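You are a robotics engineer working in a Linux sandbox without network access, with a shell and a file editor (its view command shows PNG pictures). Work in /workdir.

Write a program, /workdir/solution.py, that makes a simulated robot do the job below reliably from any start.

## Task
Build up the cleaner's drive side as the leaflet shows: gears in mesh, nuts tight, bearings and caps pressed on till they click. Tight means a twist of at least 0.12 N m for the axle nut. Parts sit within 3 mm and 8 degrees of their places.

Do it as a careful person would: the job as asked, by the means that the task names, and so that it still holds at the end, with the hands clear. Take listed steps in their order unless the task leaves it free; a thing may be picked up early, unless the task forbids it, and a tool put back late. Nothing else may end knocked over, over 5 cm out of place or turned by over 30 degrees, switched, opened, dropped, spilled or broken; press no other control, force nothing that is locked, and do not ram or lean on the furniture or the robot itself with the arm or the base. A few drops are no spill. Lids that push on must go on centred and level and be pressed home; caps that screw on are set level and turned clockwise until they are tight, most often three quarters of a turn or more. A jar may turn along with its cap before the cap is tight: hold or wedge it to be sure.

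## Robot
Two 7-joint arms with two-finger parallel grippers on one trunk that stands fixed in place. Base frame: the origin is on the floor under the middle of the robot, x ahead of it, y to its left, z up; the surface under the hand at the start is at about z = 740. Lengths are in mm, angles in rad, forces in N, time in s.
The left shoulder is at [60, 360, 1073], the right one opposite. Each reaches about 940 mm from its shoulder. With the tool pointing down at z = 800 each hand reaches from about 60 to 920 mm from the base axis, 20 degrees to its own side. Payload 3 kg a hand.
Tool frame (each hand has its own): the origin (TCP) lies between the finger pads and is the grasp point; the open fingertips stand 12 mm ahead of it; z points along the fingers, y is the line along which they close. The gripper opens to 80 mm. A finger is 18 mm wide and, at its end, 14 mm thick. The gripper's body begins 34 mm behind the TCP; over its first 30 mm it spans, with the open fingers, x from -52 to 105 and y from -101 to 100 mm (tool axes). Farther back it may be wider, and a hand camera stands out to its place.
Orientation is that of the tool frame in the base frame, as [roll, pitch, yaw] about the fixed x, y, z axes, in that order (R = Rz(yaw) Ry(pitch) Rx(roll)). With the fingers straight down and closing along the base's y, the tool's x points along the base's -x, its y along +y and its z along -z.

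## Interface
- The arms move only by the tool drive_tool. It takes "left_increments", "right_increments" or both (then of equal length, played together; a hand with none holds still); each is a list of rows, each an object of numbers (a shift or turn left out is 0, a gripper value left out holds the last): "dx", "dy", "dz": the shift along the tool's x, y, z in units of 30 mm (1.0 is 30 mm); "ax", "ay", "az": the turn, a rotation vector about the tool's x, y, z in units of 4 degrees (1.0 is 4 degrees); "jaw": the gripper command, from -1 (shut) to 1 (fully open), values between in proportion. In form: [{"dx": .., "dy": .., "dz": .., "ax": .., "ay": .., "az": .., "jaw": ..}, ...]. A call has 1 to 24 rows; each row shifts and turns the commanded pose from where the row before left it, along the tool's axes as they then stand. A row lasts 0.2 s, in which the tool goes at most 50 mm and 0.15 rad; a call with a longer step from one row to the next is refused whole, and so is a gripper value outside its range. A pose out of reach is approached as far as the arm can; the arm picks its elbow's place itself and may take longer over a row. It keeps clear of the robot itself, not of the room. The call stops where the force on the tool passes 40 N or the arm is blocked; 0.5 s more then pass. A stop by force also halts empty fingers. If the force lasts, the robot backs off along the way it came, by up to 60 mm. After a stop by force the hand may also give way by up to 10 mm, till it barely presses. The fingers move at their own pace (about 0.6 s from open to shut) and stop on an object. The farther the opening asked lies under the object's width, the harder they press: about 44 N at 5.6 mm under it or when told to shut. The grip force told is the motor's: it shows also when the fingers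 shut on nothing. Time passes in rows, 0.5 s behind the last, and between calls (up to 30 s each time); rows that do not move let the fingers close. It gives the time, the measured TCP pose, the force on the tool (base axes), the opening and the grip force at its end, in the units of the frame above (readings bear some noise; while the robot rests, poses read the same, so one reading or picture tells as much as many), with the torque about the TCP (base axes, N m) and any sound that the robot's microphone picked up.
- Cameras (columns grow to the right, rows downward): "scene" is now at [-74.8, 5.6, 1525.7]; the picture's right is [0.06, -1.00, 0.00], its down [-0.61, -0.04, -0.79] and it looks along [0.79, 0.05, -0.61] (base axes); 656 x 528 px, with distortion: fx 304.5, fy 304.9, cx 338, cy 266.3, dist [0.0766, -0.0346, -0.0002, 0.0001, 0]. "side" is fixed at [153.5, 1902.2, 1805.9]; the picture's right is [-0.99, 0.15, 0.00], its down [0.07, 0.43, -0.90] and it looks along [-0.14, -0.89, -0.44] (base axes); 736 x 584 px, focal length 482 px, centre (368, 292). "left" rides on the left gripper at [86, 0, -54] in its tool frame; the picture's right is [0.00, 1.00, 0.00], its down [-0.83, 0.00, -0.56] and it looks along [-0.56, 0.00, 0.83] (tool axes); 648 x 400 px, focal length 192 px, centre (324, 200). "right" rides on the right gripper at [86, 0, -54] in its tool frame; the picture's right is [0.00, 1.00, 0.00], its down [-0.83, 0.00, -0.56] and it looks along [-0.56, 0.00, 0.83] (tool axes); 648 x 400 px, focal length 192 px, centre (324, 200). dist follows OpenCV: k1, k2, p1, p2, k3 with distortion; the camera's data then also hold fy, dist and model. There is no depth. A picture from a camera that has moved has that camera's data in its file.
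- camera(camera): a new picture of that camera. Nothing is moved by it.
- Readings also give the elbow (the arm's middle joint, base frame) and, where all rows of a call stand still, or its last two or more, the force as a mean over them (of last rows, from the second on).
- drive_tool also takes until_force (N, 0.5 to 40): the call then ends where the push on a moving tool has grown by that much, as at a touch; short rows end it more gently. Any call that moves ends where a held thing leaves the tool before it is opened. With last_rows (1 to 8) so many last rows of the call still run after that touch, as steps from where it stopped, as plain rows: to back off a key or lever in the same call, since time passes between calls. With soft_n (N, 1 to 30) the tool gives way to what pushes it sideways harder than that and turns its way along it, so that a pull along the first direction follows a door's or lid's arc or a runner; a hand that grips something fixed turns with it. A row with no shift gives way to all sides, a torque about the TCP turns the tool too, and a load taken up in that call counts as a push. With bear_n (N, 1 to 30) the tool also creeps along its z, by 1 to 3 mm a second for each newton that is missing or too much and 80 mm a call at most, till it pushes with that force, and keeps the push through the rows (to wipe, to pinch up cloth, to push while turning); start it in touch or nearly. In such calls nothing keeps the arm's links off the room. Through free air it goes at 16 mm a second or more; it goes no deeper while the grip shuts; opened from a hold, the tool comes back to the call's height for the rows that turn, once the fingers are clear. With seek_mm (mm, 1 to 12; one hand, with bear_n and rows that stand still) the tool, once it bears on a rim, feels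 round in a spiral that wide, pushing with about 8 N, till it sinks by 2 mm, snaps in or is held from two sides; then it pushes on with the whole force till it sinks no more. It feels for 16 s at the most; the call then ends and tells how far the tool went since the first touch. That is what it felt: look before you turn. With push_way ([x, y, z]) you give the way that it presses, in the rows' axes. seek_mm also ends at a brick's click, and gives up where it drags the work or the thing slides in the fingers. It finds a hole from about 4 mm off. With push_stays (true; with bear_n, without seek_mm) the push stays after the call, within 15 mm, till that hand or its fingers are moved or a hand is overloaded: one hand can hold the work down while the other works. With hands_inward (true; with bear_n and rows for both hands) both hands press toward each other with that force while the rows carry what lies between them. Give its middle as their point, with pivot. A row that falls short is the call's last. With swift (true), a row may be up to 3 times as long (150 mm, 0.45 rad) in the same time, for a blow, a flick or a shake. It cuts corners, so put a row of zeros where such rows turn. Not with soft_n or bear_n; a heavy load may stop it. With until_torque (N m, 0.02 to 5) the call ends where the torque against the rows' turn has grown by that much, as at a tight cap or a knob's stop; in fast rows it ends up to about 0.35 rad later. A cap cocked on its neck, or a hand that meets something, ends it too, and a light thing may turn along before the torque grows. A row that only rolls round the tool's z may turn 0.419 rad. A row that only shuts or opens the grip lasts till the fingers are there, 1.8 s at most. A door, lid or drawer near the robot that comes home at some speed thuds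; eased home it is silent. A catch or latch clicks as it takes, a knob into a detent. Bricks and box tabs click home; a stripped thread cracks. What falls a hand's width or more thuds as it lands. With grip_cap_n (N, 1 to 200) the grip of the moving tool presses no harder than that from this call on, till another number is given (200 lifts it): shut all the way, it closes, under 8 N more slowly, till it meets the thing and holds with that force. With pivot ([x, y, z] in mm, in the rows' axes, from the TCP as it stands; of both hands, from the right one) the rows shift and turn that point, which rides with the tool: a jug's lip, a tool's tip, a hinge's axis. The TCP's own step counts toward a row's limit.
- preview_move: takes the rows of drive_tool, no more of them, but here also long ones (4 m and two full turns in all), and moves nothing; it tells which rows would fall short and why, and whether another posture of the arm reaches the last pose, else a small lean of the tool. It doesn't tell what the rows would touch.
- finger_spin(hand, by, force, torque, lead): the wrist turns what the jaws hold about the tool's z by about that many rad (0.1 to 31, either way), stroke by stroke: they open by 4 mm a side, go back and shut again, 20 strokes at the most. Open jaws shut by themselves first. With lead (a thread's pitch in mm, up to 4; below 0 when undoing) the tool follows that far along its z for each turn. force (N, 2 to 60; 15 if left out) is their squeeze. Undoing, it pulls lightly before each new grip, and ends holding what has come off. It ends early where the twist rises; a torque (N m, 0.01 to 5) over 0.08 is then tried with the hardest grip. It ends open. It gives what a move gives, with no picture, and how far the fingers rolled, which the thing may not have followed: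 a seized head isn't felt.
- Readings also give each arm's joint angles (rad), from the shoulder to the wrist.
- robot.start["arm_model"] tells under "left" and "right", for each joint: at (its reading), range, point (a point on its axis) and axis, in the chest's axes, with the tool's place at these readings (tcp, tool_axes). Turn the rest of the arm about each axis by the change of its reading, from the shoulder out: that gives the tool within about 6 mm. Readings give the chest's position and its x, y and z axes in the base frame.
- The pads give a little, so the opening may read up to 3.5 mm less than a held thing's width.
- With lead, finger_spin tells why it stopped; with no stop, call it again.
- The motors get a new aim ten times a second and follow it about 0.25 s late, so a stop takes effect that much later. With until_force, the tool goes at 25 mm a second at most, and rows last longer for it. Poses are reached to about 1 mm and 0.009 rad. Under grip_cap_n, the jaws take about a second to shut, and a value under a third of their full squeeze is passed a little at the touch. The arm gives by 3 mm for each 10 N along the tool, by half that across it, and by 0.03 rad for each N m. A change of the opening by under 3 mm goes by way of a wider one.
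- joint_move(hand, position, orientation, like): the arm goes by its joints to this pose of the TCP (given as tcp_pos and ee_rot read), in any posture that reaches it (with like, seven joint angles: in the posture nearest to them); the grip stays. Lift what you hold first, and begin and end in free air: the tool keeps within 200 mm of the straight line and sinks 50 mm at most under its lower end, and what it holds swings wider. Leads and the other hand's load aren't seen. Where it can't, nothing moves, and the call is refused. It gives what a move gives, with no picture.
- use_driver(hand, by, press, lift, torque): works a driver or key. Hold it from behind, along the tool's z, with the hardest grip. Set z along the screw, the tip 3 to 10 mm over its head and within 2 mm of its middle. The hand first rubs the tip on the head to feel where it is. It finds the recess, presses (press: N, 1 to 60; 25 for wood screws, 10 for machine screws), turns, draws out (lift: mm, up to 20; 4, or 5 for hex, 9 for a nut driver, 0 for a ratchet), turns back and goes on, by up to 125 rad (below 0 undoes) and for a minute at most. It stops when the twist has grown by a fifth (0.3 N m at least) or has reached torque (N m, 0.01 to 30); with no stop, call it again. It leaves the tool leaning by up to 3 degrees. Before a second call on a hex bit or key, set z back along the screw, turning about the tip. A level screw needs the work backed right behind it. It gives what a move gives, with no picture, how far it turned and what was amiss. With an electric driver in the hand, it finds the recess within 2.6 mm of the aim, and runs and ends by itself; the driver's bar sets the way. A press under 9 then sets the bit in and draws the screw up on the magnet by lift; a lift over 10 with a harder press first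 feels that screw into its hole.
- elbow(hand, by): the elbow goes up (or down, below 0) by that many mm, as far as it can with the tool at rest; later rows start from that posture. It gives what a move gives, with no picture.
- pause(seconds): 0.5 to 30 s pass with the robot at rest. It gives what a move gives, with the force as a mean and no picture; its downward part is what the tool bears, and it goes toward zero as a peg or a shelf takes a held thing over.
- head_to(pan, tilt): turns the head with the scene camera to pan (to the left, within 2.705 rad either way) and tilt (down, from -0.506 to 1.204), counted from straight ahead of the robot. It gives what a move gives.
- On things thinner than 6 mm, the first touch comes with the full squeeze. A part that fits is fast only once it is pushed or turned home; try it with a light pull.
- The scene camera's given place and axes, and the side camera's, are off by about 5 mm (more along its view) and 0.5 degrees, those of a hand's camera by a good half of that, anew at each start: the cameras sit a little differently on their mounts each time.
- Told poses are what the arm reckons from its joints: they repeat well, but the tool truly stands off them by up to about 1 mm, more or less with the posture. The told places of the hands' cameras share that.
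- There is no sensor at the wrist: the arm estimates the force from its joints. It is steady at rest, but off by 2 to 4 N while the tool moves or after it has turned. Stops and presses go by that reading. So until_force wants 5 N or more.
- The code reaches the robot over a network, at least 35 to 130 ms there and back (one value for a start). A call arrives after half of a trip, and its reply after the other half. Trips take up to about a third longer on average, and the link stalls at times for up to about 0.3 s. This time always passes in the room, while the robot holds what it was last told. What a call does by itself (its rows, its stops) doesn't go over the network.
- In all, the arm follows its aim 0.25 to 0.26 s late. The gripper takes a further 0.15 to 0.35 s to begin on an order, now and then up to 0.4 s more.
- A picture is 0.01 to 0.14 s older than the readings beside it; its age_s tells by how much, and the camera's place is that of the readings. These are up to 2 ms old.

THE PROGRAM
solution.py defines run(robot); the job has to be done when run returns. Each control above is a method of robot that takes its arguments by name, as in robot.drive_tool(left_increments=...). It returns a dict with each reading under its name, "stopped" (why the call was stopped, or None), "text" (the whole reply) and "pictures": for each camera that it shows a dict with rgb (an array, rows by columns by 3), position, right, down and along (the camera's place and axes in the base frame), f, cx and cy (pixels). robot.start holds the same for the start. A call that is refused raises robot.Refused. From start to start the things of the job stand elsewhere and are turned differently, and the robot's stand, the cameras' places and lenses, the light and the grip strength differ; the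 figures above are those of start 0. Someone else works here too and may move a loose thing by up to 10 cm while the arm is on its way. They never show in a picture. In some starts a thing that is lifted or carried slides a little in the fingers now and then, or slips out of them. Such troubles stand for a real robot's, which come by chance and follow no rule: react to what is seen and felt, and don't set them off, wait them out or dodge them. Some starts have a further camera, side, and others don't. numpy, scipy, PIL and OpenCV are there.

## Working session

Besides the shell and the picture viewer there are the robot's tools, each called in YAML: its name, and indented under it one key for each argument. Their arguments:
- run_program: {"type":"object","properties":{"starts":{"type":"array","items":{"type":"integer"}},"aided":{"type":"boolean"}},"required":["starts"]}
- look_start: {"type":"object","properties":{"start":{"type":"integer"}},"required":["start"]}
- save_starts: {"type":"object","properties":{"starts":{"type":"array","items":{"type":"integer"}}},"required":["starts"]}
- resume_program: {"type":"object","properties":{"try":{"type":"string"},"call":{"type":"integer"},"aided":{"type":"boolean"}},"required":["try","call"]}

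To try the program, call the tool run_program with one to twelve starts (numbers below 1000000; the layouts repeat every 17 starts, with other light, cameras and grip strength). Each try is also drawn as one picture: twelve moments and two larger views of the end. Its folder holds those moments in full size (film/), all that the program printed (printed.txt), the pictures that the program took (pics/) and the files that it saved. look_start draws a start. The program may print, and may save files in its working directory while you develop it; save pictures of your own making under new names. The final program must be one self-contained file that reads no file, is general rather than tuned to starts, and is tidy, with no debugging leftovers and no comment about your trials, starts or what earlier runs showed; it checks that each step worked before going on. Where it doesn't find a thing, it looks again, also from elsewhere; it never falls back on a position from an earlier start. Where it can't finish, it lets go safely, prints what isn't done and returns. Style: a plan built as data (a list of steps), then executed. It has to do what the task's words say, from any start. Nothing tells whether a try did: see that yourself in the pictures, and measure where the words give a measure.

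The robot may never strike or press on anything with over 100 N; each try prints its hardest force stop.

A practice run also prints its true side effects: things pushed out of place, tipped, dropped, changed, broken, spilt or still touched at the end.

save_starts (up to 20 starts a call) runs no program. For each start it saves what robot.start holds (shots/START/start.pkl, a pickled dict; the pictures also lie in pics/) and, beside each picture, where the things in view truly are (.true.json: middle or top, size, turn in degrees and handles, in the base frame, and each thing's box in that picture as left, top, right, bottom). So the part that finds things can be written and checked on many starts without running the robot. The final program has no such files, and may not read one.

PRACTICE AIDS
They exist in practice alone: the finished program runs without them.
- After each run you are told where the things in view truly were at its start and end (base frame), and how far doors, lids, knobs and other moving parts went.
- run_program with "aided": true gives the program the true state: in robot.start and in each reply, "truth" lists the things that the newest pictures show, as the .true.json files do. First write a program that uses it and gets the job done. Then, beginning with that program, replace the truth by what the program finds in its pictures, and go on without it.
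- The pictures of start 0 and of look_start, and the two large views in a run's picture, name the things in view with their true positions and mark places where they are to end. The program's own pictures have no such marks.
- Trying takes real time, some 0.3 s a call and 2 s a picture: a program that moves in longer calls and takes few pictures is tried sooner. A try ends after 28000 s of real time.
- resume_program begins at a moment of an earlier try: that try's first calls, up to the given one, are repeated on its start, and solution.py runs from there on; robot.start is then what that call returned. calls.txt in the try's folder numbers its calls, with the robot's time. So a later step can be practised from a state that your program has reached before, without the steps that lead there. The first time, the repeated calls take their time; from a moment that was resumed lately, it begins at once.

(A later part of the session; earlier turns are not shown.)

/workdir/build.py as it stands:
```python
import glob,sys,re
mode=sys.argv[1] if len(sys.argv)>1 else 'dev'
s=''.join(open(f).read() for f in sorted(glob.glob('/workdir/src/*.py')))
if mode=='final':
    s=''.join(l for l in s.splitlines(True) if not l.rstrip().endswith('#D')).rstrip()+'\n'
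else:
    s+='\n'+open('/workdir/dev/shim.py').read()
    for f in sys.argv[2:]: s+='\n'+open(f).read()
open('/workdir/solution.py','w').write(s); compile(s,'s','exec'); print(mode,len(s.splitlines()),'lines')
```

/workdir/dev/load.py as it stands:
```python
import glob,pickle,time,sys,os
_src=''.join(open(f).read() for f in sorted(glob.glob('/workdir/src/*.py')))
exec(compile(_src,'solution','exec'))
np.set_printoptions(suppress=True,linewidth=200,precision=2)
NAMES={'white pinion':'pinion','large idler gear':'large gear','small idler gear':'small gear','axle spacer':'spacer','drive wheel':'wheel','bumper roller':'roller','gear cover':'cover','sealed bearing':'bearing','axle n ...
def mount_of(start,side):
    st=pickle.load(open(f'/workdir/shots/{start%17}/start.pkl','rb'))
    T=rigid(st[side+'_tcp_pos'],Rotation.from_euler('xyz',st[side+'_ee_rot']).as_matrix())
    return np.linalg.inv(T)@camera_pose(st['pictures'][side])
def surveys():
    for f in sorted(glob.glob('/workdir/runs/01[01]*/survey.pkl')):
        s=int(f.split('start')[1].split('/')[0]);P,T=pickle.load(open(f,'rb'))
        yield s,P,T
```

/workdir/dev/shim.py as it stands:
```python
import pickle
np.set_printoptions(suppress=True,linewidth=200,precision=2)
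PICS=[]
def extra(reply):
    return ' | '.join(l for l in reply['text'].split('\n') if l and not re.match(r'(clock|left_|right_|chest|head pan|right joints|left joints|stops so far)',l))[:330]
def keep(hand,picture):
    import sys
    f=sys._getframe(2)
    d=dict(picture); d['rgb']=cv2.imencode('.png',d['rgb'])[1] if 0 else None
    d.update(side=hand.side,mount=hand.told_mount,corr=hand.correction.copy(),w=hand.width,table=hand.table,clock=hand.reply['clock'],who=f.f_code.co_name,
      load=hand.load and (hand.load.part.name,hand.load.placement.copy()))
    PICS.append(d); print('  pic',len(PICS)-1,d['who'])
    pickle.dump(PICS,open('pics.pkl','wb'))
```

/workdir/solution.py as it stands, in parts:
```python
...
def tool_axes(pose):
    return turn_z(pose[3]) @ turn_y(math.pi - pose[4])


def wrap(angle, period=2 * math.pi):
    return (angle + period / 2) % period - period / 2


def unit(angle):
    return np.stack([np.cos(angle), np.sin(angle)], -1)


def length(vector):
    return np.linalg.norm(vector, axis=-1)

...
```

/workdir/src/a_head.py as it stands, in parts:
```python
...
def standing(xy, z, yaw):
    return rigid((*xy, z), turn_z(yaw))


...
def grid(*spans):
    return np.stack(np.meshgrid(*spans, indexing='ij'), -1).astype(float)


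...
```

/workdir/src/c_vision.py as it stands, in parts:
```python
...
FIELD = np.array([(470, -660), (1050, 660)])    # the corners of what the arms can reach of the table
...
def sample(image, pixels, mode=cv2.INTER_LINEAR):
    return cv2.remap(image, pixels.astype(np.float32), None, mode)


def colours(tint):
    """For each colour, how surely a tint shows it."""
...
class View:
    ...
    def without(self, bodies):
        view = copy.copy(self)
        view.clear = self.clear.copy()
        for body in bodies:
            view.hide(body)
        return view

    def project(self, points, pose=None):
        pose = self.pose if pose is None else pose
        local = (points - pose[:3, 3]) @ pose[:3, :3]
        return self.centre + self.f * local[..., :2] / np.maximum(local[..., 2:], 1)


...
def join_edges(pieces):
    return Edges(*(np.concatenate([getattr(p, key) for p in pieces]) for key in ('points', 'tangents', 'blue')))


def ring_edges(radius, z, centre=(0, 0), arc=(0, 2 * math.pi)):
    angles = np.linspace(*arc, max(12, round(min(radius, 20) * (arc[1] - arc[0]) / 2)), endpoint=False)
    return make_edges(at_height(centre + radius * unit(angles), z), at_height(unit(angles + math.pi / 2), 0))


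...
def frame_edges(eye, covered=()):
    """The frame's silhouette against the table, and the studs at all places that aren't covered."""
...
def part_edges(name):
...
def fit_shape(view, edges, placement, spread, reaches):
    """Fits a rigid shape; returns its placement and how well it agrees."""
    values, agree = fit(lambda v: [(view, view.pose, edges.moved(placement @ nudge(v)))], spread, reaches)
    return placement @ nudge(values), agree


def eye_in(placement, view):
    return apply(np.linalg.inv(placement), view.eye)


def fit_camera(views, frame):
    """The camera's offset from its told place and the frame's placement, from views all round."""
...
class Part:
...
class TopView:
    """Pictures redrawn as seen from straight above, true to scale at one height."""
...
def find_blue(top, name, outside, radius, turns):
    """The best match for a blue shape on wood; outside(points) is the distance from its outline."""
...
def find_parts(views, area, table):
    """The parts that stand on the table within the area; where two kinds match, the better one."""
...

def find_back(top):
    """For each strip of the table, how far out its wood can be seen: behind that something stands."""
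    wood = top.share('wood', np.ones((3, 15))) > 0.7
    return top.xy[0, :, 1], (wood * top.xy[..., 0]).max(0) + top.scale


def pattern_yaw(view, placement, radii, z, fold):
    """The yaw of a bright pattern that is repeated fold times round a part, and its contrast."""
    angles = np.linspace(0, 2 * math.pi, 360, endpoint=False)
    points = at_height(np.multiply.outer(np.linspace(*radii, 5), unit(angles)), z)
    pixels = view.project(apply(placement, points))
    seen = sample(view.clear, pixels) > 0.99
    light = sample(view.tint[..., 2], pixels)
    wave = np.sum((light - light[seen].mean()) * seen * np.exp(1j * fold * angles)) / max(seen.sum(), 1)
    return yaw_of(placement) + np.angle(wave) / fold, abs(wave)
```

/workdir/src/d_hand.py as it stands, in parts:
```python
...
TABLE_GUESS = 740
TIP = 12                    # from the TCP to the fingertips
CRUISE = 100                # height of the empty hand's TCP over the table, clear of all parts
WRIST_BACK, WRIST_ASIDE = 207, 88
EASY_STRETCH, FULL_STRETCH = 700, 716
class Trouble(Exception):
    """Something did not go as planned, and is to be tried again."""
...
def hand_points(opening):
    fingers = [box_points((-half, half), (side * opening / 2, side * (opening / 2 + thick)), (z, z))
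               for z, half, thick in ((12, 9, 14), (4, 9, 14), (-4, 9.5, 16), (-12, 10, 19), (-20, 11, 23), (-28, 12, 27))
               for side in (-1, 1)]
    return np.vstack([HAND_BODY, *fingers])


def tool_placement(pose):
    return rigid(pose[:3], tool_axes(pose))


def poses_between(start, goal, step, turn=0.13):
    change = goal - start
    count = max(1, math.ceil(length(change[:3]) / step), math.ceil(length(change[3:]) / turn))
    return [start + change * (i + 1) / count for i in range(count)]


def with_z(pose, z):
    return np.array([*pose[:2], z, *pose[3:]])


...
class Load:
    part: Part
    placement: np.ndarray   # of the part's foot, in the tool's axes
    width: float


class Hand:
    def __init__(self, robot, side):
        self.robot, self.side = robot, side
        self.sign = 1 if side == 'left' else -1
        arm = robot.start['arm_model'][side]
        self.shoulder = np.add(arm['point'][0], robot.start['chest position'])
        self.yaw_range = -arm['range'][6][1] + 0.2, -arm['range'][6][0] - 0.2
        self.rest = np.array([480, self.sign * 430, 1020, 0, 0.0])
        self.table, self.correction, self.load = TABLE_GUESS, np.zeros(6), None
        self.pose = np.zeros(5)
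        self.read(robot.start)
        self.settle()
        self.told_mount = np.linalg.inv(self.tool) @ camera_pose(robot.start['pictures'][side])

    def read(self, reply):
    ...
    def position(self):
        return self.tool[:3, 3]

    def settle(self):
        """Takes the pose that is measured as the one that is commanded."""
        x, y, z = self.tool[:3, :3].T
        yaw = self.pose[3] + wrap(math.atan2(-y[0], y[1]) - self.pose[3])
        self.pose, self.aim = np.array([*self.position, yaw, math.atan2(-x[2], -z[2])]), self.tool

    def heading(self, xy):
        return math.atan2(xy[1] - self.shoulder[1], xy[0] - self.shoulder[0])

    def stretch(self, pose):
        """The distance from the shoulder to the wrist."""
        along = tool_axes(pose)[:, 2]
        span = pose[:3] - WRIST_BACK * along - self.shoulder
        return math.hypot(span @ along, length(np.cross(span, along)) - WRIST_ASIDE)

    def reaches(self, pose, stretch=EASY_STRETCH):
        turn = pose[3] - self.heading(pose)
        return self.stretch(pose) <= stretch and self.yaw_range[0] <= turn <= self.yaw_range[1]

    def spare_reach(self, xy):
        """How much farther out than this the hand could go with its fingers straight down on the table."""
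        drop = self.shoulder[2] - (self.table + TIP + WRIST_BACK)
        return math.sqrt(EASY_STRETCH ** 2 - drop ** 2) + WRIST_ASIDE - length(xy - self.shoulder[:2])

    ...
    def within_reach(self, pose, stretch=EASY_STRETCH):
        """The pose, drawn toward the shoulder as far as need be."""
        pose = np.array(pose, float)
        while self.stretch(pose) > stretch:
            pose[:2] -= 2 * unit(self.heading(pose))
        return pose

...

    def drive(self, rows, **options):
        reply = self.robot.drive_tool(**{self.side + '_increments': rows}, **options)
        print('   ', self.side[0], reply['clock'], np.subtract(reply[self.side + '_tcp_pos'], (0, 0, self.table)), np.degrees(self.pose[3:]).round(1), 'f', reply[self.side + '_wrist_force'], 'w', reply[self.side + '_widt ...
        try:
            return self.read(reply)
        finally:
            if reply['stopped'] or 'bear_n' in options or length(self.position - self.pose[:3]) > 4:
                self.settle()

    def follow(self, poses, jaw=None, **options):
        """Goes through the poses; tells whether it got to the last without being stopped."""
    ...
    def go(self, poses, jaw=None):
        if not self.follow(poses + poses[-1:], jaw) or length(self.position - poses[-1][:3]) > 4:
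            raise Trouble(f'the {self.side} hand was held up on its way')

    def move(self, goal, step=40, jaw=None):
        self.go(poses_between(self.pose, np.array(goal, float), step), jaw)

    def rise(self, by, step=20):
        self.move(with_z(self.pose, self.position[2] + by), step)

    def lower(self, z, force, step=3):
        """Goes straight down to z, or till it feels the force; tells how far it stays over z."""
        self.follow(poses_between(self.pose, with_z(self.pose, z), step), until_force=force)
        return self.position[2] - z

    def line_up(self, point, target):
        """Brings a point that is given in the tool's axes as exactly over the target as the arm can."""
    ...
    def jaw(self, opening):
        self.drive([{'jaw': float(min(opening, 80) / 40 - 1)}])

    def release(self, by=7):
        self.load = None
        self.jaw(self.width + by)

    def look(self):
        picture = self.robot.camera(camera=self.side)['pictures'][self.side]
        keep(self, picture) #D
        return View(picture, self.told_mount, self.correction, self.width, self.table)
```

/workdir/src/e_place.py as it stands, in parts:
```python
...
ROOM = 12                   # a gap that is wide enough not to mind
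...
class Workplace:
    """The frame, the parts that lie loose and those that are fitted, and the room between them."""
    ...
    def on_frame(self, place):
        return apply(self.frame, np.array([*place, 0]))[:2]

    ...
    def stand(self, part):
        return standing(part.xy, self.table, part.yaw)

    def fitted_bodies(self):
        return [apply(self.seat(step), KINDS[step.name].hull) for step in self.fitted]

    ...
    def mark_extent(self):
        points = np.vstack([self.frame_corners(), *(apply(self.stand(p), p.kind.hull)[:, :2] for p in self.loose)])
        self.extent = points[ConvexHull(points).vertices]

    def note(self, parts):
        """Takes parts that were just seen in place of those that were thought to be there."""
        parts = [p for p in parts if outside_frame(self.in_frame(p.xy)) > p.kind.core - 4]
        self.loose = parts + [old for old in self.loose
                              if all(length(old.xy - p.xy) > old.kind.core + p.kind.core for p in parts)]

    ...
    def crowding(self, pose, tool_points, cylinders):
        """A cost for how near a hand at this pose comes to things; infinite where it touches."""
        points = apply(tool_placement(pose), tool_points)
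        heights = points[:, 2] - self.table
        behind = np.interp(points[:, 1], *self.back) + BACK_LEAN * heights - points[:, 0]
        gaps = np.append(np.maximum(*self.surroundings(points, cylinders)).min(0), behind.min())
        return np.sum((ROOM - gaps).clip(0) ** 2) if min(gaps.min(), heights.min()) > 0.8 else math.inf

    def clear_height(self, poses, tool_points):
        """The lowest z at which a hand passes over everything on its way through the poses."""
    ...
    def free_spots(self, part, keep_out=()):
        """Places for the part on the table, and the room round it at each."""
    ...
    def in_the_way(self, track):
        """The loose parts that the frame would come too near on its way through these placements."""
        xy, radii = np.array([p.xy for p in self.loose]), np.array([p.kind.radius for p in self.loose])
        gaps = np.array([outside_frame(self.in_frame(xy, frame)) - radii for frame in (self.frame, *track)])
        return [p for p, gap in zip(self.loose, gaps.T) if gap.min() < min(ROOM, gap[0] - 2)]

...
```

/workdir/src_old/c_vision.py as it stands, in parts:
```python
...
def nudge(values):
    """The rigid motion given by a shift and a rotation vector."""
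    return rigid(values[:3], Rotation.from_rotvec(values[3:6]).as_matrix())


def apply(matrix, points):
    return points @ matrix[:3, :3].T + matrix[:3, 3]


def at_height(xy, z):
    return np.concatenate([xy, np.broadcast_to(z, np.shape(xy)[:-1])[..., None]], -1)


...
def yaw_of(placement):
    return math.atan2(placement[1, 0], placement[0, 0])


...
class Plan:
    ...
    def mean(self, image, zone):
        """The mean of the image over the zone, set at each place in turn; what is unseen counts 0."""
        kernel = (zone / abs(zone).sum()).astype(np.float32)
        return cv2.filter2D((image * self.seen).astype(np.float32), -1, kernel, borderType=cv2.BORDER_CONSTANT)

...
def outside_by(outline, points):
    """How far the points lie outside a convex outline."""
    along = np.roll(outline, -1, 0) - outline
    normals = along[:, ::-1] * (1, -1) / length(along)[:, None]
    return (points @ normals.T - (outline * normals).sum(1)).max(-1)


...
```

```bash
cd /workdir; cat > src/f_handling.py <<'E'
# ------------------------------------------------------------------ looking, fetching and making room

SURVEY_SPOTS = (560, 400), (790, 400), (770, 120), (560, 120)   # of the left hand; the right one's mirror them
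SURVEY_HEIGHT, SURVEY_PITCH = 190, -0.42
LOOK_ASIDE, LOOK_OVER = 55, 90      # where the TCP is when the camera looks down on a point
PITCHES = np.radians([0, 8, -8, 16, -16, 24, -24, -30, -35, -40, -44, -48])
FINGER_ROOM = 14                    # how much wider than a part the fingers open to take it


class Handler:
    """Finds the things on the table and moves them about."""

    def __init__(self, robot):
        self.hands = Hand(robot, 'left'), Hand(robot, 'right')
        self.place = Workplace()

    # -------- moving through free air

    def travel(self, hand, goal, jaw=None):
        """Goes up as far as need be, over to the goal and straight down to it."""
        for other in self.hands:
            if other is not hand:
                self.park(other)
        self.fly(hand, goal, jaw)

    def fly(self, hand, goal, jaw=None):
        limit = max(EASY_STRETCH, hand.stretch(hand.pose), hand.stretch(goal))
        z = 0
        if self.place.frame is not None:
            way = [hand.within_reach(pose, limit) for pose in poses_between(hand.pose, goal, 10, 0.06)]
            z = self.place.clear_height([hand.pose, *way], np.vstack([hand.points(), hand.points(jaw)]))
        up, over = with_z(hand.pose, max(z, hand.pose[2])), with_z(goal, max(z, goal[2]))
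        across = [hand.within_reach(pose, limit) for pose in poses_between(up, over, 35)]
        hand.go([*poses_between(hand.pose, up, 30), up, *across, over, *poses_between(over, goal, 25)], jaw)

    def park(self, hand):
        if length(hand.pose - hand.rest) > 5:
            self.fly(hand, hand.rest)

    def best_pose(self, hand, poses, opening, ignore=None, extra=lambda pose: 0):
        """The pose with the most room and the least strain, after its cost."""
        points, cylinders = hand_points(opening), self.place.cylinders(ignore)
        options = [(self.place.crowding(pose, points, cylinders) + extra(pose) + 200 * abs(pose[4])
                    + 10 * max(0, hand.stretch(pose) - EASY_STRETCH) + 3 * abs(pose[3] - hand.pose[3]), pose)
                   for pose in poses if hand.reaches(pose, FULL_STRETCH)]
        return min(options, key=lambda option: option[0], default=(math.inf, None))

    # -------- looking

    def look_pose(self, xy, height, yaw):
        return np.array([*(xy + LOOK_ASIDE * unit(yaw)), self.place.table + height + LOOK_OVER, yaw, 0])

    def poor_view(self, hand, pose):
        """A cost for a pose from whose yaw the camera can't be brought over its place."""
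        return max(0, -hand.spare_reach(pose[:2] + LOOK_ASIDE * unit(pose[3])))

    def look_at(self, hand, xy, height, yaw):
        self.travel(hand, hand.within_reach(self.look_pose(xy, height, yaw)))
        return hand.look()

    def survey_views(self):
        views = {}
        for hand in self.hands:
            views[hand] = []
            for x, y in SURVEY_SPOTS:
                xy = x, hand.sign * y
                yaw = hand.heading(xy) - hand.sign * math.pi
                self.travel(hand, np.array([*xy, self.place.table + SURVEY_HEIGHT, yaw, SURVEY_PITCH]), 80)
                views[hand].append(hand.look())
        return views

    def take_stock(self, views):
        """Lists the loose parts anew from views of the whole table."""
        place = self.place
        views = [view.without(place.fitted_bodies()) for own in views.values() for view in own]
        place.loose = []
        place.note(find_parts(views, FIELD, place.table))
        place.mark_back(TopView(views, FIELD, place.table, 4))
        print('  stock', [(p.name, *p.xy.round().tolist(), round(float(p.score), 2)) for p in place.loose]) #D

    def get_bearings(self):
        """Finds the frame, the table's height, the cameras' true places and the parts."""
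        place = self.place
        views = self.survey_views()
        frame = find_blue(TopView(sum(views.values(), []), FIELD, place.table + PLATE_TOP, 4), 'frame', outside_frame, 185, 60)
        if frame.score < 0.5:
            raise Trouble('the frame is not to be seen')
        place.frame = standing(frame.xy, place.table, frame.yaw)
        self.take_stock(views)
        place.mark_extent()
        place.table = place.frame[2, 3] = np.mean([self.touch_table(hand) for hand in self.hands])
        for hand in self.hands:
            hand.table = place.table
            self.calibrate(hand, views[hand][2:])
            for view in views[hand]:
                view.pose = view.told @ nudge(hand.correction)
        self.take_stock(views)
        place.mark_extent()

    def touch_table(self, hand):
        probe = Part('cap', hand.position[:2])
        spots, room = self.place.free_spots(probe)
        spot = spots[np.argmax(np.minimum(room, 50) + 0.01 * np.minimum(hand.spare_reach(spots), 120)
                               - 100 * (hand.spare_reach(spots) < 30))]
        poses = [np.array([*spot, self.place.table + TIP + 2, yaw, 0]) for yaw in hand.yaws(spot)]
        cost, pose = self.best_pose(hand, poses, 0)
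        if cost == math.inf:
            raise Trouble('there is no room to touch the table')
        self.travel(hand, with_z(pose, pose[2] + 20), 0)
        hand.lower(pose[2] - 30, 7, 2)
        height = hand.position[2] - TIP_AT_TOUCH
        print('  table', hand.side, height) #D
        hand.rise(30)
        return height

    def calibrate(self, hand, more_views=()):
        """Looks at the frame from all round to learn the camera's place and the frame's."""
        place, views = self.place, list(more_views)
        near_first = sorted(ROLLER_PINS, key=lambda pin: -hand.spare_reach(place.on_frame(pin)))
        for share, turn, height in ((0.8, 1, 40), (0.1, 0.55, 70), (0.6, 0, 70), (0.2, -0.45, 40), (0, 1, 30)):
            xy = place.on_frame(np.multiply(near_first[0], share))
            self.travel(hand, hand.within_reach(self.look_pose(xy, height, hand.heading(xy) - hand.sign * turn * math.pi)), 80)
            views.append(hand.look())
        fits = [fit_camera(views, place.frame @ standing((0, 0), 0, turn)) for turn in (0, math.pi)]
        correction, frame, agree = max(fits, key=lambda result: result[2])
        print('  calibrated', hand.side, [round(f[2], 2) for f in fits], correction[:3], np.degrees(correction[3:]), frame[:3, 3], math.degrees(yaw_of(frame))) #D
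        if agree < 0.6:
            raise Trouble('the frame was not made out')
        hand.correction, place.frame = correction, standing(frame[:2, 3], place.table, yaw_of(frame))

    def fit_frame(self, hand, view, spread=6):
        """Corrects the frame's place from a view."""
        place = self.place
        view = view.without(place.fitted_bodies() + hand.load_bodies())
        edges = frame_edges(eye_in(place.frame, view), {step.place for step in place.fitted})
        frame, agree = fit_shape(view, edges, place.frame, (spread, spread, 0.3, 0.001, 0.001, spread / 120),
                                 (12, 8, 5, 3, 2, 2))
        print('  frame', frame[:3, 3], round(math.degrees(yaw_of(frame)), 2), 'moved', frame[:2, 3] - place.frame[:2, 3], round(agree, 2)) #D
        if agree < 0.5:
            raise Trouble('the frame is not where it was')
        place.frame = standing(frame[:2, 3], place.table, yaw_of(frame))

    def examine(self, hand, part, yaw):
        """Looks at a part from close by; returns it with its exact place and turn."""
        place = self.place
        view = self.look_at(hand, part.xy, part.kind.face, yaw).without(place.fitted_bodies())
        place.loose.remove(part)
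        found = find_parts([view], part.xy + np.array([(-130, -130), (130, 130)]), place.table)
        place.note([new for new in found if all(length(new.xy - old.xy) > 10 for old in place.loose)])
        same = [new for new in place.loose if new.name == part.name and length(new.xy - part.xy) < 25]
        print('  seen', [(p.name, *p.xy.round().tolist(), round(float(p.score), 2)) for p in found]) #D
        if not same:
            raise Trouble(f'the {part.name} is not where it was')
        return pin_down(view, same[0], place.table)

    # -------- taking and putting down

    def grip_poses(self, hand, part, exact):
        """Poses in which the fingers can shut on a part; exact ones are upright and fit its teeth."""
        kind = part.kind
        if exact and part.name == 'cover':
            yaws = hand.yaws(part.xy, part.yaw, math.pi)
        elif exact and kind.teeth and part.name != 'wheel':
            yaws = hand.yaws(part.xy, part.yaw + math.pi / kind.teeth, 2 * math.pi / kind.teeth)
        else:
            yaws = hand.yaws(part.xy, part.yaw)
        return [np.array([*(part.xy - 3 * math.sin(pitch) * unit(yaw)),
                          self.place.table + kind.grip_low + tip_depth(pitch), yaw, pitch])
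                for pitch in PITCHES[:1 if exact else None] for yaw in yaws]

    def best_grip(self, hand, part, exact):
        def extra(pose):
            askew = abs(wrap(pose[3] - part.yaw, math.pi / 2)) if part.name == 'cover' else 0
            return self.poor_view(hand, pose) + 200 * askew

        return self.best_pose(hand, self.grip_poses(hand, part, exact), opening_for(part, exact), part, extra)

    def pick(self, hand, part, exact):
        place = self.place
        cost, pose = self.best_grip(hand, part, exact)
        if cost < math.inf:
            part = self.examine(hand, part, pose[3])
            cost, pose = self.best_grip(hand, part, exact)
        print('  pick', part.name, hand.side, part.xy, round(math.degrees(part.yaw), 1), 'cost', cost) #D
        if cost == math.inf:
            raise Trouble(f'there is no room to take the {part.name}')
        over = part.kind.height - part.kind.grip_low + 6
        self.travel(hand, with_z(pose, pose[2] + over), opening_for(part, exact))
        if hand.lower(pose[2], 10, 4) > 2:
            raise Trouble(f'the fingers met something on their way to the {part.name}')
        hand.jaw(0)
        if not part.kind.grip_width - 3.5 < hand.width < opening_for(part, exact) - FINGER_ROOM + 3:
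            raise Trouble(f'the fingers did not get hold of the {part.name}')
        placement = np.linalg.inv(hand.tool) @ place.stand(part)
        print('  gripped', placement[:3, 3], hand.width) #D
        placement[1, 3] = 0
        hand.load = Load(part, placement, hand.width)
        place.loose.remove(part)
        hand.rise(over)

    def put_down(self, hand, taker, keep_out=()):
        """Sets what the hand holds on a free spot that the taker reaches with upright fingers."""
        place, part = self.place, hand.load.part
        spots, room = place.free_spots(part, keep_out)
        costs = (length(spots - hand.position[:2]) + 10 * (35 - room).clip(0) + 50 * (20 - taker.spare_reach(spots)).clip(0)
                 + 50 * (-hand.spare_reach(spots)).clip(0))
        options = [(cost + extra, pose) for extra, spot in zip(np.sort(costs)[:60:3], spots[np.argsort(costs)][:60:3])
                   for cost, pose in [self.best_pose(hand, [hand.pose_with_load_at((*spot, place.table), yaw)
                                                            for yaw in hand.yaws(spot, hand.pose[3], math.pi / 9)],
                                                     hand.width + 8)]]
        cost, pose = min(options, key=lambda option: option[0], default=(math.inf, None))
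        if cost == math.inf:
            raise Trouble(f'there is no room to put the {part.name} down')
        self.travel(hand, with_z(pose, pose[2] + 10))
        hand.lower(pose[2] - 0.5, 7, 2)
        placement = hand.tool @ hand.load.placement
        place.loose.append(Part(part.name, placement[:2, 3], yaw_of(placement), part.score))
        hand.release()
        hand.rise(part.kind.height - part.kind.grip_low + 8)

    def shift(self, part, taker=None, keep_out=()):
        """Moves a part to where the taker can get it, or just out of the way."""
        hand = min(self.hands, key=lambda h: self.best_grip(h, part, False)[0] - 0.1 * h.spare_reach(part.xy))
        self.pick(hand, part, False)
        self.put_down(hand, taker or hand, keep_out)

    # -------- bringing the frame within reach

    def frame_spare(self, frame):
        """How much reach is left at the frame's hardest place."""
        spots = apply(frame, at_height(np.array([step.place for step in PLAN], float), 0))[:, :2]
        return np.max([hand.spare_reach(spots) for hand in self.hands], 0).min()

    def frame_goal(self):
        """The shift and turn that bring all the frame within reach with the least work."""
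        place, options = self.place, []
        for x, y, turn in grid(np.arange(-200, 41, 10), np.arange(-160, 161, 20), np.radians(np.arange(-90, 91, 10))).reshape(-1, 3):
            shift = np.array([x, y])
            end = place.track(shift, turn, 1)[0]
            if self.frame_spare(end) > 8 and outside_by(place.extent, apply(end, at_height(FRAME_OUTLINE, 0))[:, :2]).max() < 10:
                options.append((length(shift) + 200 * abs(turn), shift, turn))
        if not options:
            raise Trouble('there is no place for the frame within reach')
        options = sorted(options, key=lambda option: option[0])[:300]
        return min(options, key=lambda o: o[0] + 50 * len(place.in_the_way(place.track(*o[1:]))))[1:]

    def bring_frame(self):
        place = self.place
        if self.frame_spare(place.frame) > 0:
            return
        shift, turn = self.frame_goal()
        goal = place.track(shift, turn)[-1]
        print('  frame goal', shift, math.degrees(turn), [p.name for p in place.in_the_way(place.track(shift, turn))]) #D
        for _ in range(20):
            track = place.track(goal[:2, 3] - place.frame[:2, 3], wrap(yaw_of(goal) - yaw_of(place.frame)))
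            if self.frame_spare(place.frame) > 0:
                return
            if in_the_way := place.in_the_way(track):
                self.shift(in_the_way[0], keep_out=track)
            else:
                self.slide_frame(goal)
        raise Trouble('the frame could not be brought within reach')

    def slide_frame(self, goal):
        """Takes the frame by a post and slides it a stretch toward the goal."""
        place = self.place
        shift, turn = goal[:2, 3] - place.frame[:2, 3], wrap(yaw_of(goal) - yaw_of(place.frame))
        share = 1 / max(1, length(shift) / 70, abs(turn) / 0.35)
        motion = place.track(share * shift, share * turn)[-1] @ np.linalg.inv(place.frame)

        def moved(pose):
            return np.array([*apply(motion, pose[:3]), pose[3] + share * turn, pose[4]])

        def best_hold(hand, post):
            xy, points = place.on_frame(post), hand_points(30)
            loose = place.cylinders()[len(STUDS):]
            poses = [np.array([*xy, place.table + RIB_TOP + 4 + tip_depth(pitch), yaw, pitch])
                     for pitch in PITCHES[:8] for yaw in hand.yaws(xy)]
            poses = [pose for pose in poses if hand.reaches(moved(pose))]
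            return self.best_pose(hand, poses, 30, post, lambda pose: place.crowding(moved(pose), points, loose, False))

        hand, post = min(itertools.product(self.hands, POSTS), key=lambda pair: best_hold(*pair)[0])
        cost, pose = best_hold(hand, post)
        print('  slide', hand.side, post, cost, share * shift, math.degrees(share * turn)) #D
        if cost == math.inf:
            raise Trouble('there is no room to take hold of the frame')
        self.fit_frame(hand, self.look_at(hand, pose[:2], 60, pose[3]))
        pose[:2] = place.on_frame(post)
        self.travel(hand, with_z(pose, pose[2] + 38), 30)
        if hand.lower(pose[2], 10, 4) > 2:
            raise Trouble('the fingers met something on their way to the post')
        hand.jaw(0)
        if abs(hand.width - 14.5) > 3:
            raise Trouble('the fingers did not get hold of the post')
        before = hand.tool
        hand.follow(poses_between(hand.pose, moved(hand.pose), 6, 0.025))
        frame = hand.tool @ np.linalg.inv(before) @ place.frame
        place.frame = standing(frame[:2, 3], place.table, yaw_of(frame))
        hand.release(14)
        hand.rise(45)
        self.find_frame_near(hand, self.look_at(hand, hand.pose[:2], 70, hand.pose[3]))

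    def find_frame_near(self, hand, view):
        """Finds the frame in a view when it may be well off where it was thought to be."""
        place = self.place
        top = TopView([view], place.frame[:2, 3] + np.array([(-300, -300), (300, 300)]), place.table + PLATE_TOP, 4)
        found = find_blue(top, 'frame', outside_frame, 185, 90)
        print('  frame rough', found.xy, math.degrees(found.yaw), found.score) #D
        if found.score > 0.3:
            yaw = yaw_of(place.frame)
            place.frame = standing(found.xy, place.table, yaw + wrap(found.yaw - yaw, math.pi))
        self.fit_frame(hand, view)


def opening_for(part, exact):
    across = 35 if part.name == 'cover' and not exact else part.kind.grip_width
    return across + FINGER_ROOM


E
cat > src/g_build.py <<'E'
# ------------------------------------------------------------------ fitting the parts

TRIES = 8


class Builder(Handler):
    """Fits the parts to the frame."""

    def assign(self, name):
        """For each step that is left of a kind: the hand and the part that serve it with the least work."""
        place = self.place
        steps = [step for step in PLAN if step.name == name and step not in place.fitted]
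        parts = sorted((part for part in place.loose if part.name == name), key=lambda part: -part.score)[:len(steps)]
        steps = steps[:len(parts)]

        def work(step, part, hand):
            target = place.on_frame(step.place)
            return (length(part.xy - target) + 1000 * (hand.spare_reach(part.xy) < -8)
                    + 1000 * max(0, -8 - hand.spare_reach(target)) + max(0, 40 - hand.spare_reach(target)))

        options = [[(step, min(self.hands, key=lambda hand: work(step, part, hand)), part)
                    for step, part in zip(steps, order)] for order in itertools.permutations(parts)]
        return min(options, key=lambda option: sum(work(step, part, hand) for step, hand, part in option))

    def fetch_far_parts(self):
        for name in KINDS:
            for step, hand, part in self.assign(name):
                if max(h.spare_reach(part.xy) for h in self.hands) < -8:
                    self.shift(part, hand)

    def take_for(self, step):
        """Gets a part for the step into the hand that is to fit it."""
        if not self.assign(step.name):
            self.take_stock(self.survey_views())
        for _ in range(3):
            if not self.assign(step.name):
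                raise Trouble(f'no {step.name} is to be seen')
            _, hand, part = self.assign(step.name)[0]
            if self.best_grip(hand, part, True)[0] < math.inf:
                self.pick(hand, part, True)
                return hand
            self.shift(part, hand)
        raise Trouble(f'the {step.name} could not be brought within reach')

    def station_pose(self, hand, step):
        """The pose in which the hand lets go of its part."""
        place, fold = self.place, KINDS[step.name].fold
        target = place.on_frame(step.place)
        turn = yaw_of(place.seat(step)) - yaw_of(hand.tool @ hand.load.placement)
        yaws = hand.yaws(target, hand.pose[3] + turn, 2 * math.pi / (fold or 36))
        poses = [hand.pose_with_load_at((*target, place.table + step.let_go), yaw) for yaw in yaws]
        cost, pose = self.best_pose(hand, poses, hand.width + 6, step.place, lambda pose: self.poor_view(hand, pose))
        print('  station', step, cost, pose) #D
        if cost == math.inf:
            raise Trouble(f'there is no room to fit the {step}')
        return pose

    def aim(self, hand, step, view):
        """Where the step's pin stands, from the frame as a whole and then from the pin's own top."""
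        place = self.place
        self.fit_frame(hand, view)
        pins = POSTS if step.name == 'cover' else [step.place]
        edges = join_edges([ring_edges(*max(((r, top) for p, r, foot, top in STUDS if p == pin), key=lambda s: s[1]), pin)
                            for pin in pins])
        frame, agree = fit_shape(view.without(hand.load_bodies()), edges, place.frame, (0.7, 0.7, 0.01, 1e-5, 1e-5, 1e-5), (2, 2))
        print('  pin', frame[:2, 3] - place.frame[:2, 3], round(agree, 2)) #D
        return place.on_frame(step.place)

    def check_load(self, hand, view):
        load = hand.load
        placement, agree = fit_shape(view, part_edges(load.part.name), hand.tool @ load.placement, (2, 2, 0.3, 0.001, 0.001, 0.02), (4, 2.5, 2))
        print('  in hand', load.placement[:3, 3], (np.linalg.inv(hand.tool) @ placement)[:3, 3] - load.placement[:3, 3], round(agree, 2)) #D

    def mount(self, hand, step):
        place = self.place
        pose = self.station_pose(hand, step)
        target = self.aim(hand, step, self.look_at(hand, pose[:2], step.entry, pose[3]))
        pose = self.station_pose(hand, step)
        self.travel(hand, with_z(pose, pose[2] + step.entry - step.let_go + 5))
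        view = hand.look()
        self.check_load(hand, view)
        self.aim(hand, step, view)
        hand.line_up(hand.load.placement[:3, 3], target)
        left = hand.lower(pose[2], 9)
        print('  left', left) #D
        if left > step.entry - step.let_go - 2.5:
            hand.drive([{}] * 3, bear_n=10, seek_mm=3)
            left = hand.lower(pose[2], 9)
            print('  left after seek', left) #D
        if left > 2 and KINDS[step.name].teeth:
            for turn in (1, -1, -1, 1):
                hand.follow(poses_between(hand.pose, hand.pose + (0, 0, 0, turn * 0.15, 0), 1, 0.03), bear_n=5)
                left = hand.position[2] - pose[2]
                print('  left after twist', left) #D
                if left < 6:
                    break
            left = hand.lower(pose[2], 9)
        if left > 2.5 and not step.finish:
            raise Trouble(f'the {step.name} does not go onto its place')
        if step.finish == 'tighten':
            self.tighten(hand, step)
        else:
            hand.release(6)
        top = place.table + step.let_go + KINDS[step.name].height
        if step.finish == 'press':
            hand.move(with_z(hand.pose, top + TIP + max(left, 0) + 4))
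            hand.jaw(13 if step.name == 'bearing' else 0)
            hand.lower(top + TIP - 20, 33, 2)
            print('  pressed', hand.position[2] - TIP - place.table) #D
        hand.move(with_z(hand.pose, max(top, place.table + step.entry) + TIP + 12))
        hand.jaw(60)
        view = hand.look()
        seat = place.seat(step)
        placement, agree = fit_shape(view, part_edges(step.name), seat, (0.3, 0.3, 4, 0.001, 0.001, 0.001), (6, 4, 2.5, 2))
        print('  seated', placement[:3, 3] - seat[:3, 3], round(agree, 2)) #D
        place.fitted.append(step)

    def tighten(self, hand, step):
        hand.lower(hand.position[2] - 2, 6, 1)
        hand.load = None
        for _ in range(4):
            reply = hand.read(hand.robot.finger_spin(hand=hand.side, by=31, force=15, torque=0.2, lead=1.25))
            print('  spin', hand.position[2] - self.place.table, hand.width, extra(reply)) #D
            hand.settle()
            if reply['stopped'] or 'twist' in reply['text']:
                break

    def recover(self):
        """Gets the hands free and clear after something went wrong."""
        for hand in self.hands:
            if hand.load and hand.width < hand.load.width - 4:
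                hand.load = None
            if hand.load:
                hand.move(with_z(hand.pose, max(hand.pose[2], self.place.table + 130)), 15)
                self.put_down(hand, hand)
            elif hand.pose[2] < self.place.table + CRUISE:
                hand.release()
                hand.move(with_z(hand.pose, self.place.table + CRUISE), 15)

    def do(self, step):
        self.mount(self.take_for(step), step)

    def attempt(self, action, *args):
        """Carries an action out, anew after each trouble; tells whether it got done."""
        for _ in range(TRIES):
            try:
                print('==', action.__name__, *args) #D
                self.recover()
                action(*args)
                return True
            except Trouble as trouble:
                print(f'{trouble}: trying again')
        return False


def run(robot):
    builder = Builder(robot)
    for hand in builder.hands:
        builder.park(hand)
    if all(builder.attempt(action) for action in (builder.get_bearings, builder.bring_frame, builder.fetch_far_parts)):
        for step in PLAN:
            if not builder.attempt(builder.do, step):
                break
    builder.recover()
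    for hand in builder.hands:
        builder.park(hand)
    left = [str(step) for step in PLAN if step not in builder.place.fitted]
    print('Not done: ' + '; '.join(left) if left else 'The drive side is built up.')
E
python3 - <<'E'
p='/workdir/src/d_hand.py';s=open(p).read()
s=s.replace("TIP = 12                    # from the TCP to the fingertips\n","TIP, TIP_AT_TOUCH = 12, 12.5    # from the TCP to the fingertips\n")
s=s.replace('''def tool_placement(pose):''','''def tip_depth(pitch):
    """How far the fingers' lowest corner lies under the TCP."""
    return TIP * math.cos(pitch) + 9 * abs(math.sin(pitch))


def tool_placement(pose):''')
s=s.replace('''        return self.stretch(pose) <= stretch and self.yaw_range[0] <= turn <= self.yaw_range[1]
''','''        leans_outward = abs(pose[4]) < 0.1 or math.cos(turn) * np.sign(pose[4]) > 0.75
        return leans_outward and self.yaw_range[0] <= turn <= self.yaw_range[1] and self.stretch(pose) <= stretch
''')
s=s.replace('''    def drive(self''','''    def load_bodies(self):
        return [apply(self.tool @ self.load.placement, self.load.part.kind.hull)] if self.load else []

    def pose_with_load_at(self, point, yaw):
        pose = np.array([0, 0, 0, yaw, self.load.pitch])
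        pose[:3] = point - tool_axes(pose) @ self.load.placement[:3, 3]
        return pose

    def drive(self''')
s=s.replace("    width: float\n","    width: float\n    pitch: float            # of the hand, when the part is level\n")
open(p,'w').write(s)
p='/workdir/src/f_handling.py';s=open(p).read()
s=s.replace("Load(part, placement, hand.width)","Load(part, placement, hand.width, pose[4])")
s=s.replace("""            loose = place.cylinders()[len(STUDS):]
""","""            loose = place.cylinders()[len(STUDS):]
""").replace("points, loose, False))","points, loose))")
open(p,'w').write(s)
p='/workdir/src/e_place.py';s=open(p).read()
s=s.replace('''    def note(self''','''    def mark_back(self, top):
        """Behind where the table's wood can be seen, something else stands."""
        ys, xs = top.xy[0, :, 1], ((top.share('wood', np.ones((3, 15))) > 0.7) * top.xy[..., 0]).max(0) + top.scale
        for x, y, _, radius in self.cylinders():
            xs = np.where(abs(ys - y) < radius + 30, np.maximum(xs, x + radius + ROOM), xs)
        self.back = ys, xs

    def note(self''')
open(p,'w').write(s)
p='/workdir/src/c_vision.py';s=open(p).read()
a=s.index("def find_back");b=s.index("def pattern_yaw");s=s[:a]
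s+='''def pattern_yaw(view, placement, radii, z, fold, look):
    """The yaw of a pattern that is repeated fold times round a part; look(tint) is high on it."""
    angles = np.linspace(0, 2 * math.pi, 360, endpoint=False)
    points = at_height(np.multiply.outer(np.linspace(*radii, 5), unit(angles)), z)
    pixels = view.project(apply(placement, points))
    seen = sample(view.clear, pixels) > 0.99
    values = look(sample(view.tint, pixels))
    wave = np.sum((values - np.sum(values * seen) / max(seen.sum(), 1)) * seen * np.exp(1j * fold * angles))
    print('   pattern', fold, round(math.degrees(wrap(yaw_of(placement) + np.angle(wave) / fold, 2 * math.pi / fold)), 1), round(abs(wave) / max(seen.sum(), 1), 3)) #D
    return yaw_of(placement) + np.angle(wave) / fold


def pin_down(view, part, table):
    """Gives a part that was found its exact place and turn, from a view from close above."""
    kind = part.kind
    placement, agree = fit_shape(view, part_edges(part.name), standing(part.xy, table, part.yaw),
                                 (2, 2, 0.05, 0.001, 0.001, 0.1 if part.name == 'cover' else 1e-4), (4, 2.5, 2))
    print('  pinned', part.name, placement[:2, 3], placement[:2, 3] - part.xy, round(agree, 2)) #D
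    part.xy, part.yaw = placement[:2, 3], yaw_of(placement)
    if part.name == 'wheel':
        part.yaw = pattern_yaw(view, placement, (24, 36), 31, 8, lambda tint: tint[..., 2])
    elif kind.teeth:
        colour = kind.zones[1][2]
        part.yaw = pattern_yaw(view, placement, (kind.radius - 4.5, kind.radius - 1.5), kind.face, kind.teeth,
                               lambda tint: colours(tint)[colour])
    if part.name == 'pinion':
        corner = pattern_yaw(view, placement, (4, 5.2), kind.face, 6, lambda tint: -tint[..., 2])
        part.yaw += math.pi / 6 * round((corner - part.yaw) / (math.pi / 6))
    return part


'''
open(p,'w').write(s)
E
python3 build.py; python3 - <<'E'
exec(open('/workdir/dev/load.py').read())
st=pickle.load(open('/workdir/shots/0/start.pkl','rb'))
class R: start=st
for s in('left','right'): h=Hand(R,s);print(np.degrees(h.yaw_range),h.pose,h.spare_reach(np.array([700,0])),len(hand_points(20)))
E
```

```text
dev 1369 lines
[-107.54  197.54] [ 491.   180.  1065.5   -0.     0. ] 44.25375531497116 1394
[-107.54  197.54] [ 584.1 -261.5 1055.3   -0.    -0. ] 44.351807562207 1394
```

```bash
cd /workdir; python3 - <<'E'
import pickle,numpy as np
st=pickle.load(open('/workdir/shots/0/start.pkl','rb'))
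for s in('left','right'):
    a=st['arm_model'][s];print(s,a['at'],a['range'],np.round(a['axis'],2).tolist())
E
grep -n "range" dev/hand0.py
```

```text
left [0.25883, -0.23562, 0.13073, 2.34537, 0.03456, 1.02887, 0.36861] [[-2.86234, 2.86234], [-1.72788, 1.72788], [-2.86234, 2.86234], [0.10472, 3.03687], [-2.86234, 2.86234], [-0.57596, 3.12414], [-3.64774, 2.07694]] [[0.0, 0.0, -1.0], [0.26, 0.97, 0.0], [0.23, -0.06, -0.97], [0.38, 0.93, 0.03], [-0.8, 0.31, 0.51], [0.36, 0.93, 0.0], [-0.0, -0.0, 1.0]]
right [0.10263, -0.02688, 0.0829, 2.14326, 0.00262, 1.02468, 0.18361] [[-2.86234, 2.86234], [-1.72788, 1.72788], [-2.86234, 2.86234], [0.10472, 3.03687], [-2.86234, 2.86234], [-0.57596, 3.12414], [-3.64774, 2.07694]] [[0.0, 0.0, 1.0], [-0.1, 0.99, 0.0], [-0.03, -0.0, 1.0], [-0.18, 0.98, -0.0], [0.84, 0.16, -0.52], [-0.18, 0.98, -0.0], [0.0, 0.0, -1.0]]
32:        poses = [self.pose + change * (i + 1) / count for i in range(count)] + ([] if options else [goal])
33:        for first in range(0, len(poses), 24):
```

```bash
cd /workdir; python3 - <<'E'
p='/workdir/src/d_hand.py';s=open(p).read()
s=s.replace("self.yaw_range = -arm['range'][6][1] + 0.2, -arm['range'][6][0] - 0.2","self.yaw_range = np.sort(self.sign * np.array(arm['range'][6])) + (0.2, -0.2)")
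open(p,'w').write(s)
E
python3 build.py
```

```text
dev 1369 lines
```

run_program:
  starts: [7]

```text
start 7: the program ran to its end; ended at 546 s after 273 calls; force stops 0; side effects: none; picture: runs/016_start7/film.png
truly, at the start (base frame, mm): cleaner side frame middle [802.0, -29.0, 776.0], turned -92.0 degrees; white pinion middle [611.0, -172.0, 746.0], turned 107.0 degrees; large idler gear middle [615.0, -434.0, 746.0], turned 17.0 degrees; small idler gear middle [681.0, -94.0, 746.0], turned 128.0 degrees; axle spacer middle [568.0, 151.0, 744.0], turned -128.0 degrees; drive wheel middle [816.0, 272.0, 761.0], turned 71.0 degrees; bumper roller middle [625.0, 119.0, 749.0], turned -97.0 degrees; axle spacer middle [809.0, -241.0, 744.0], turned 138.0 degrees; drive wheel middle [713.0, -342.0, 761.0], turned 88.0 degrees; bumper roller middle [811.0, -436.0, 749.0], turned 130.0 degrees; gear cover middle [589.0, -9.0, 751.0], turned 157.0 degrees; sealed bearing middle [703.0, 80.0, 744.0], turned 170.0 degrees; axle nut middle [673.0, 358.0, 747.0], turned -90.0 degrees; sealed bearing middle [696.0, -228.0, 744.0], turned -31.0 degrees; axle nut middle [814.0, -314.0, 747.0], turned 131.0 degrees; push cap middle [623.0, -244.0, 746.0], turned -101.0 degrees
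truly, at the end (base frame, mm): cleaner side frame middle [723.0, 57.0, 776.0], turned -99.0 degrees; white pinion middle [722.0, 52.0, 765.0], turned -99.0 degrees; large idler gear middle [728.0, 92.0, 765.0], turned -107.0 degrees; small idler gear middle [716.0, 16.0, 765.0], turned -155.0 degrees; drive wheel middle [737.0, 147.0, 780.0], turned 78.0 degrees; bumper roller middle [625.0, 119.0, 749.0], turned -97.0 degrees; drive wheel middle [709.0, -33.0, 780.0], turned 80.0 degrees; bumper roller middle [811.0, -436.0, 749.0], turned 130.0 degrees; gear cover middle [589.0, -9.0, 751.0], turned 157.0 degrees; sealed bearing middle [623.0, 69.0, 744.0], turned 171.0 degrees; axle nut middle [673.0, 358.0, 747.0], turned -90.0 degrees; sealed bearing middle [709.0, -33.0, 800.0], turned -31.0 degrees; axle nut middle [814.0, -314.0, 747.0], turned 131.0 degrees; push cap middle [623.0, -244.0, 746.0], turned -101.0 degrees; push cap middle [575.0, 242.0, 746.0], turned -59.0 degrees; push cap middle [679.0, -161.0, 746.0], turned 177.0 degrees
30.3 163.9] [1.4 0. ] f [1.5, -0.2, -0.4] w 24.8  
  pic 55 look_at
  frame [722.85  55.03 740.18] -98.64 moved [-0.11 -1.46] 0.83
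  pin [-0.16 -0.07] 0.42
  station bearing at (90.9, 0) 102.04376608790206 [709.21 -34.84 816.1    0.02   0.  ]
    r 524.6 [708.1 -33.9  94.1] [1.2 0. ] f [2.0, 0.3, -1.7] w 24.8  
  pic 56 mount
  in hand [ 0.02  0.   14.9 ] [-0.02 -1.16 -0.19] 0.67
  frame [723.66  55.09 740.03] -98.63 moved [0.8  0.06] 0.88
  pin [0. 0.] 0.0
    r 525.8 [709.1 -34.   94.1] [1.2 0. ] f [0.0, 0.5, -1.5] w 24.8  
    r 526.8 [709.1 -34.8  94.1] [1.2 0. ] f [0.6, 1.2, -1.0] w 24.8  
  lined up [ 0.11 -0.06]
    r 528.5 [709.7 -34.   78.3] [1.2 0. ] f [-0.7, -0.5, 0.8] w 24.8 {'until_force': 9} 
  left 2.4005268993823847
    r 530.1 [709.5 -35.2  77.5] [1.2 0. ] f [-0.4, -2.2, -0.4] w 30.8  
    r 531.0 [709.7 -35.   89.2] [1.2 0. ] f [0.3, -1.8, 0.7] w 30.8  
    r 532.2 [709.7 -35.   89.2] [1.2 0. ] f [0.3, -1.5, 0.3] w 12.8  
    r 535.6 [709.7 -34.8  76.2] [1.2 0. ] f [-8.9, -4.2, 22.4] w 13.0 {'until_force': 33} heard: snap
  pressed 64.19999999999993
    r 536.6 [708.7 -34.6  82.1] [1.4 0.2] f [-1.1, -0.4, 1.2] w 12.8  
the right hand was held up on its way: trying again
== do bearing at (90.9, 0)
    r 537.8 [708.7 -34.6  82. ] [ 1.5 -0. ] f [-0.9, -0.7, 1.5] w 19.8  
    r 539.0 [709.  -35.  100.1] [1.5 0. ] f [-0.2, -0.4, 0.4] w 19.8  
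  pick bearing left [624.  70.] 0.0 cost inf
there is no room to take the bearing: trying again
== do bearing at (90.9, 0)
  pick bearing left [624.  70.] 0.0 cost inf
there is no room to take the bearing: trying again
== do bearing at (90.9, 0)
  pick bearing left [624.  70.] 0.0 cost inf
there is no room to take the bearing: trying again
== do bearing at (90.9, 0)
  pick bearing left [624.  70.] 0.0 cost inf
there is no room to take the bearing: trying again
== do bearing at (90.9, 0)
  pick bearing left [624.  70.] 0.0 cost inf
there is no room to take the bearing: trying again
== do bearing at (90.9, 0)
  pick bearing left [624.  70.] 0.0 cost inf
there is no room to take the bearing: trying again
== do bearing at (90.9, 0)
  pick bearing left [624.  70.] 0.0 cost inf
there is no room to take the bearing: trying again
    r 546.0 [ 480.  -429.6  281.6] [0. 0.] f [-1.3, 0.9, 0.6] w 19.8  
Not done: bearing at (90.9, 0); bearing at (-90.9, 0); nut at (90.9, 0); nut at (-90.9, 0); roller at (163, 0); roller at (-163, 0); cover at (5, 0); cap at (163, 0); cap at (-163, 0); cap at (5, 42); cap at (5, -42)
```

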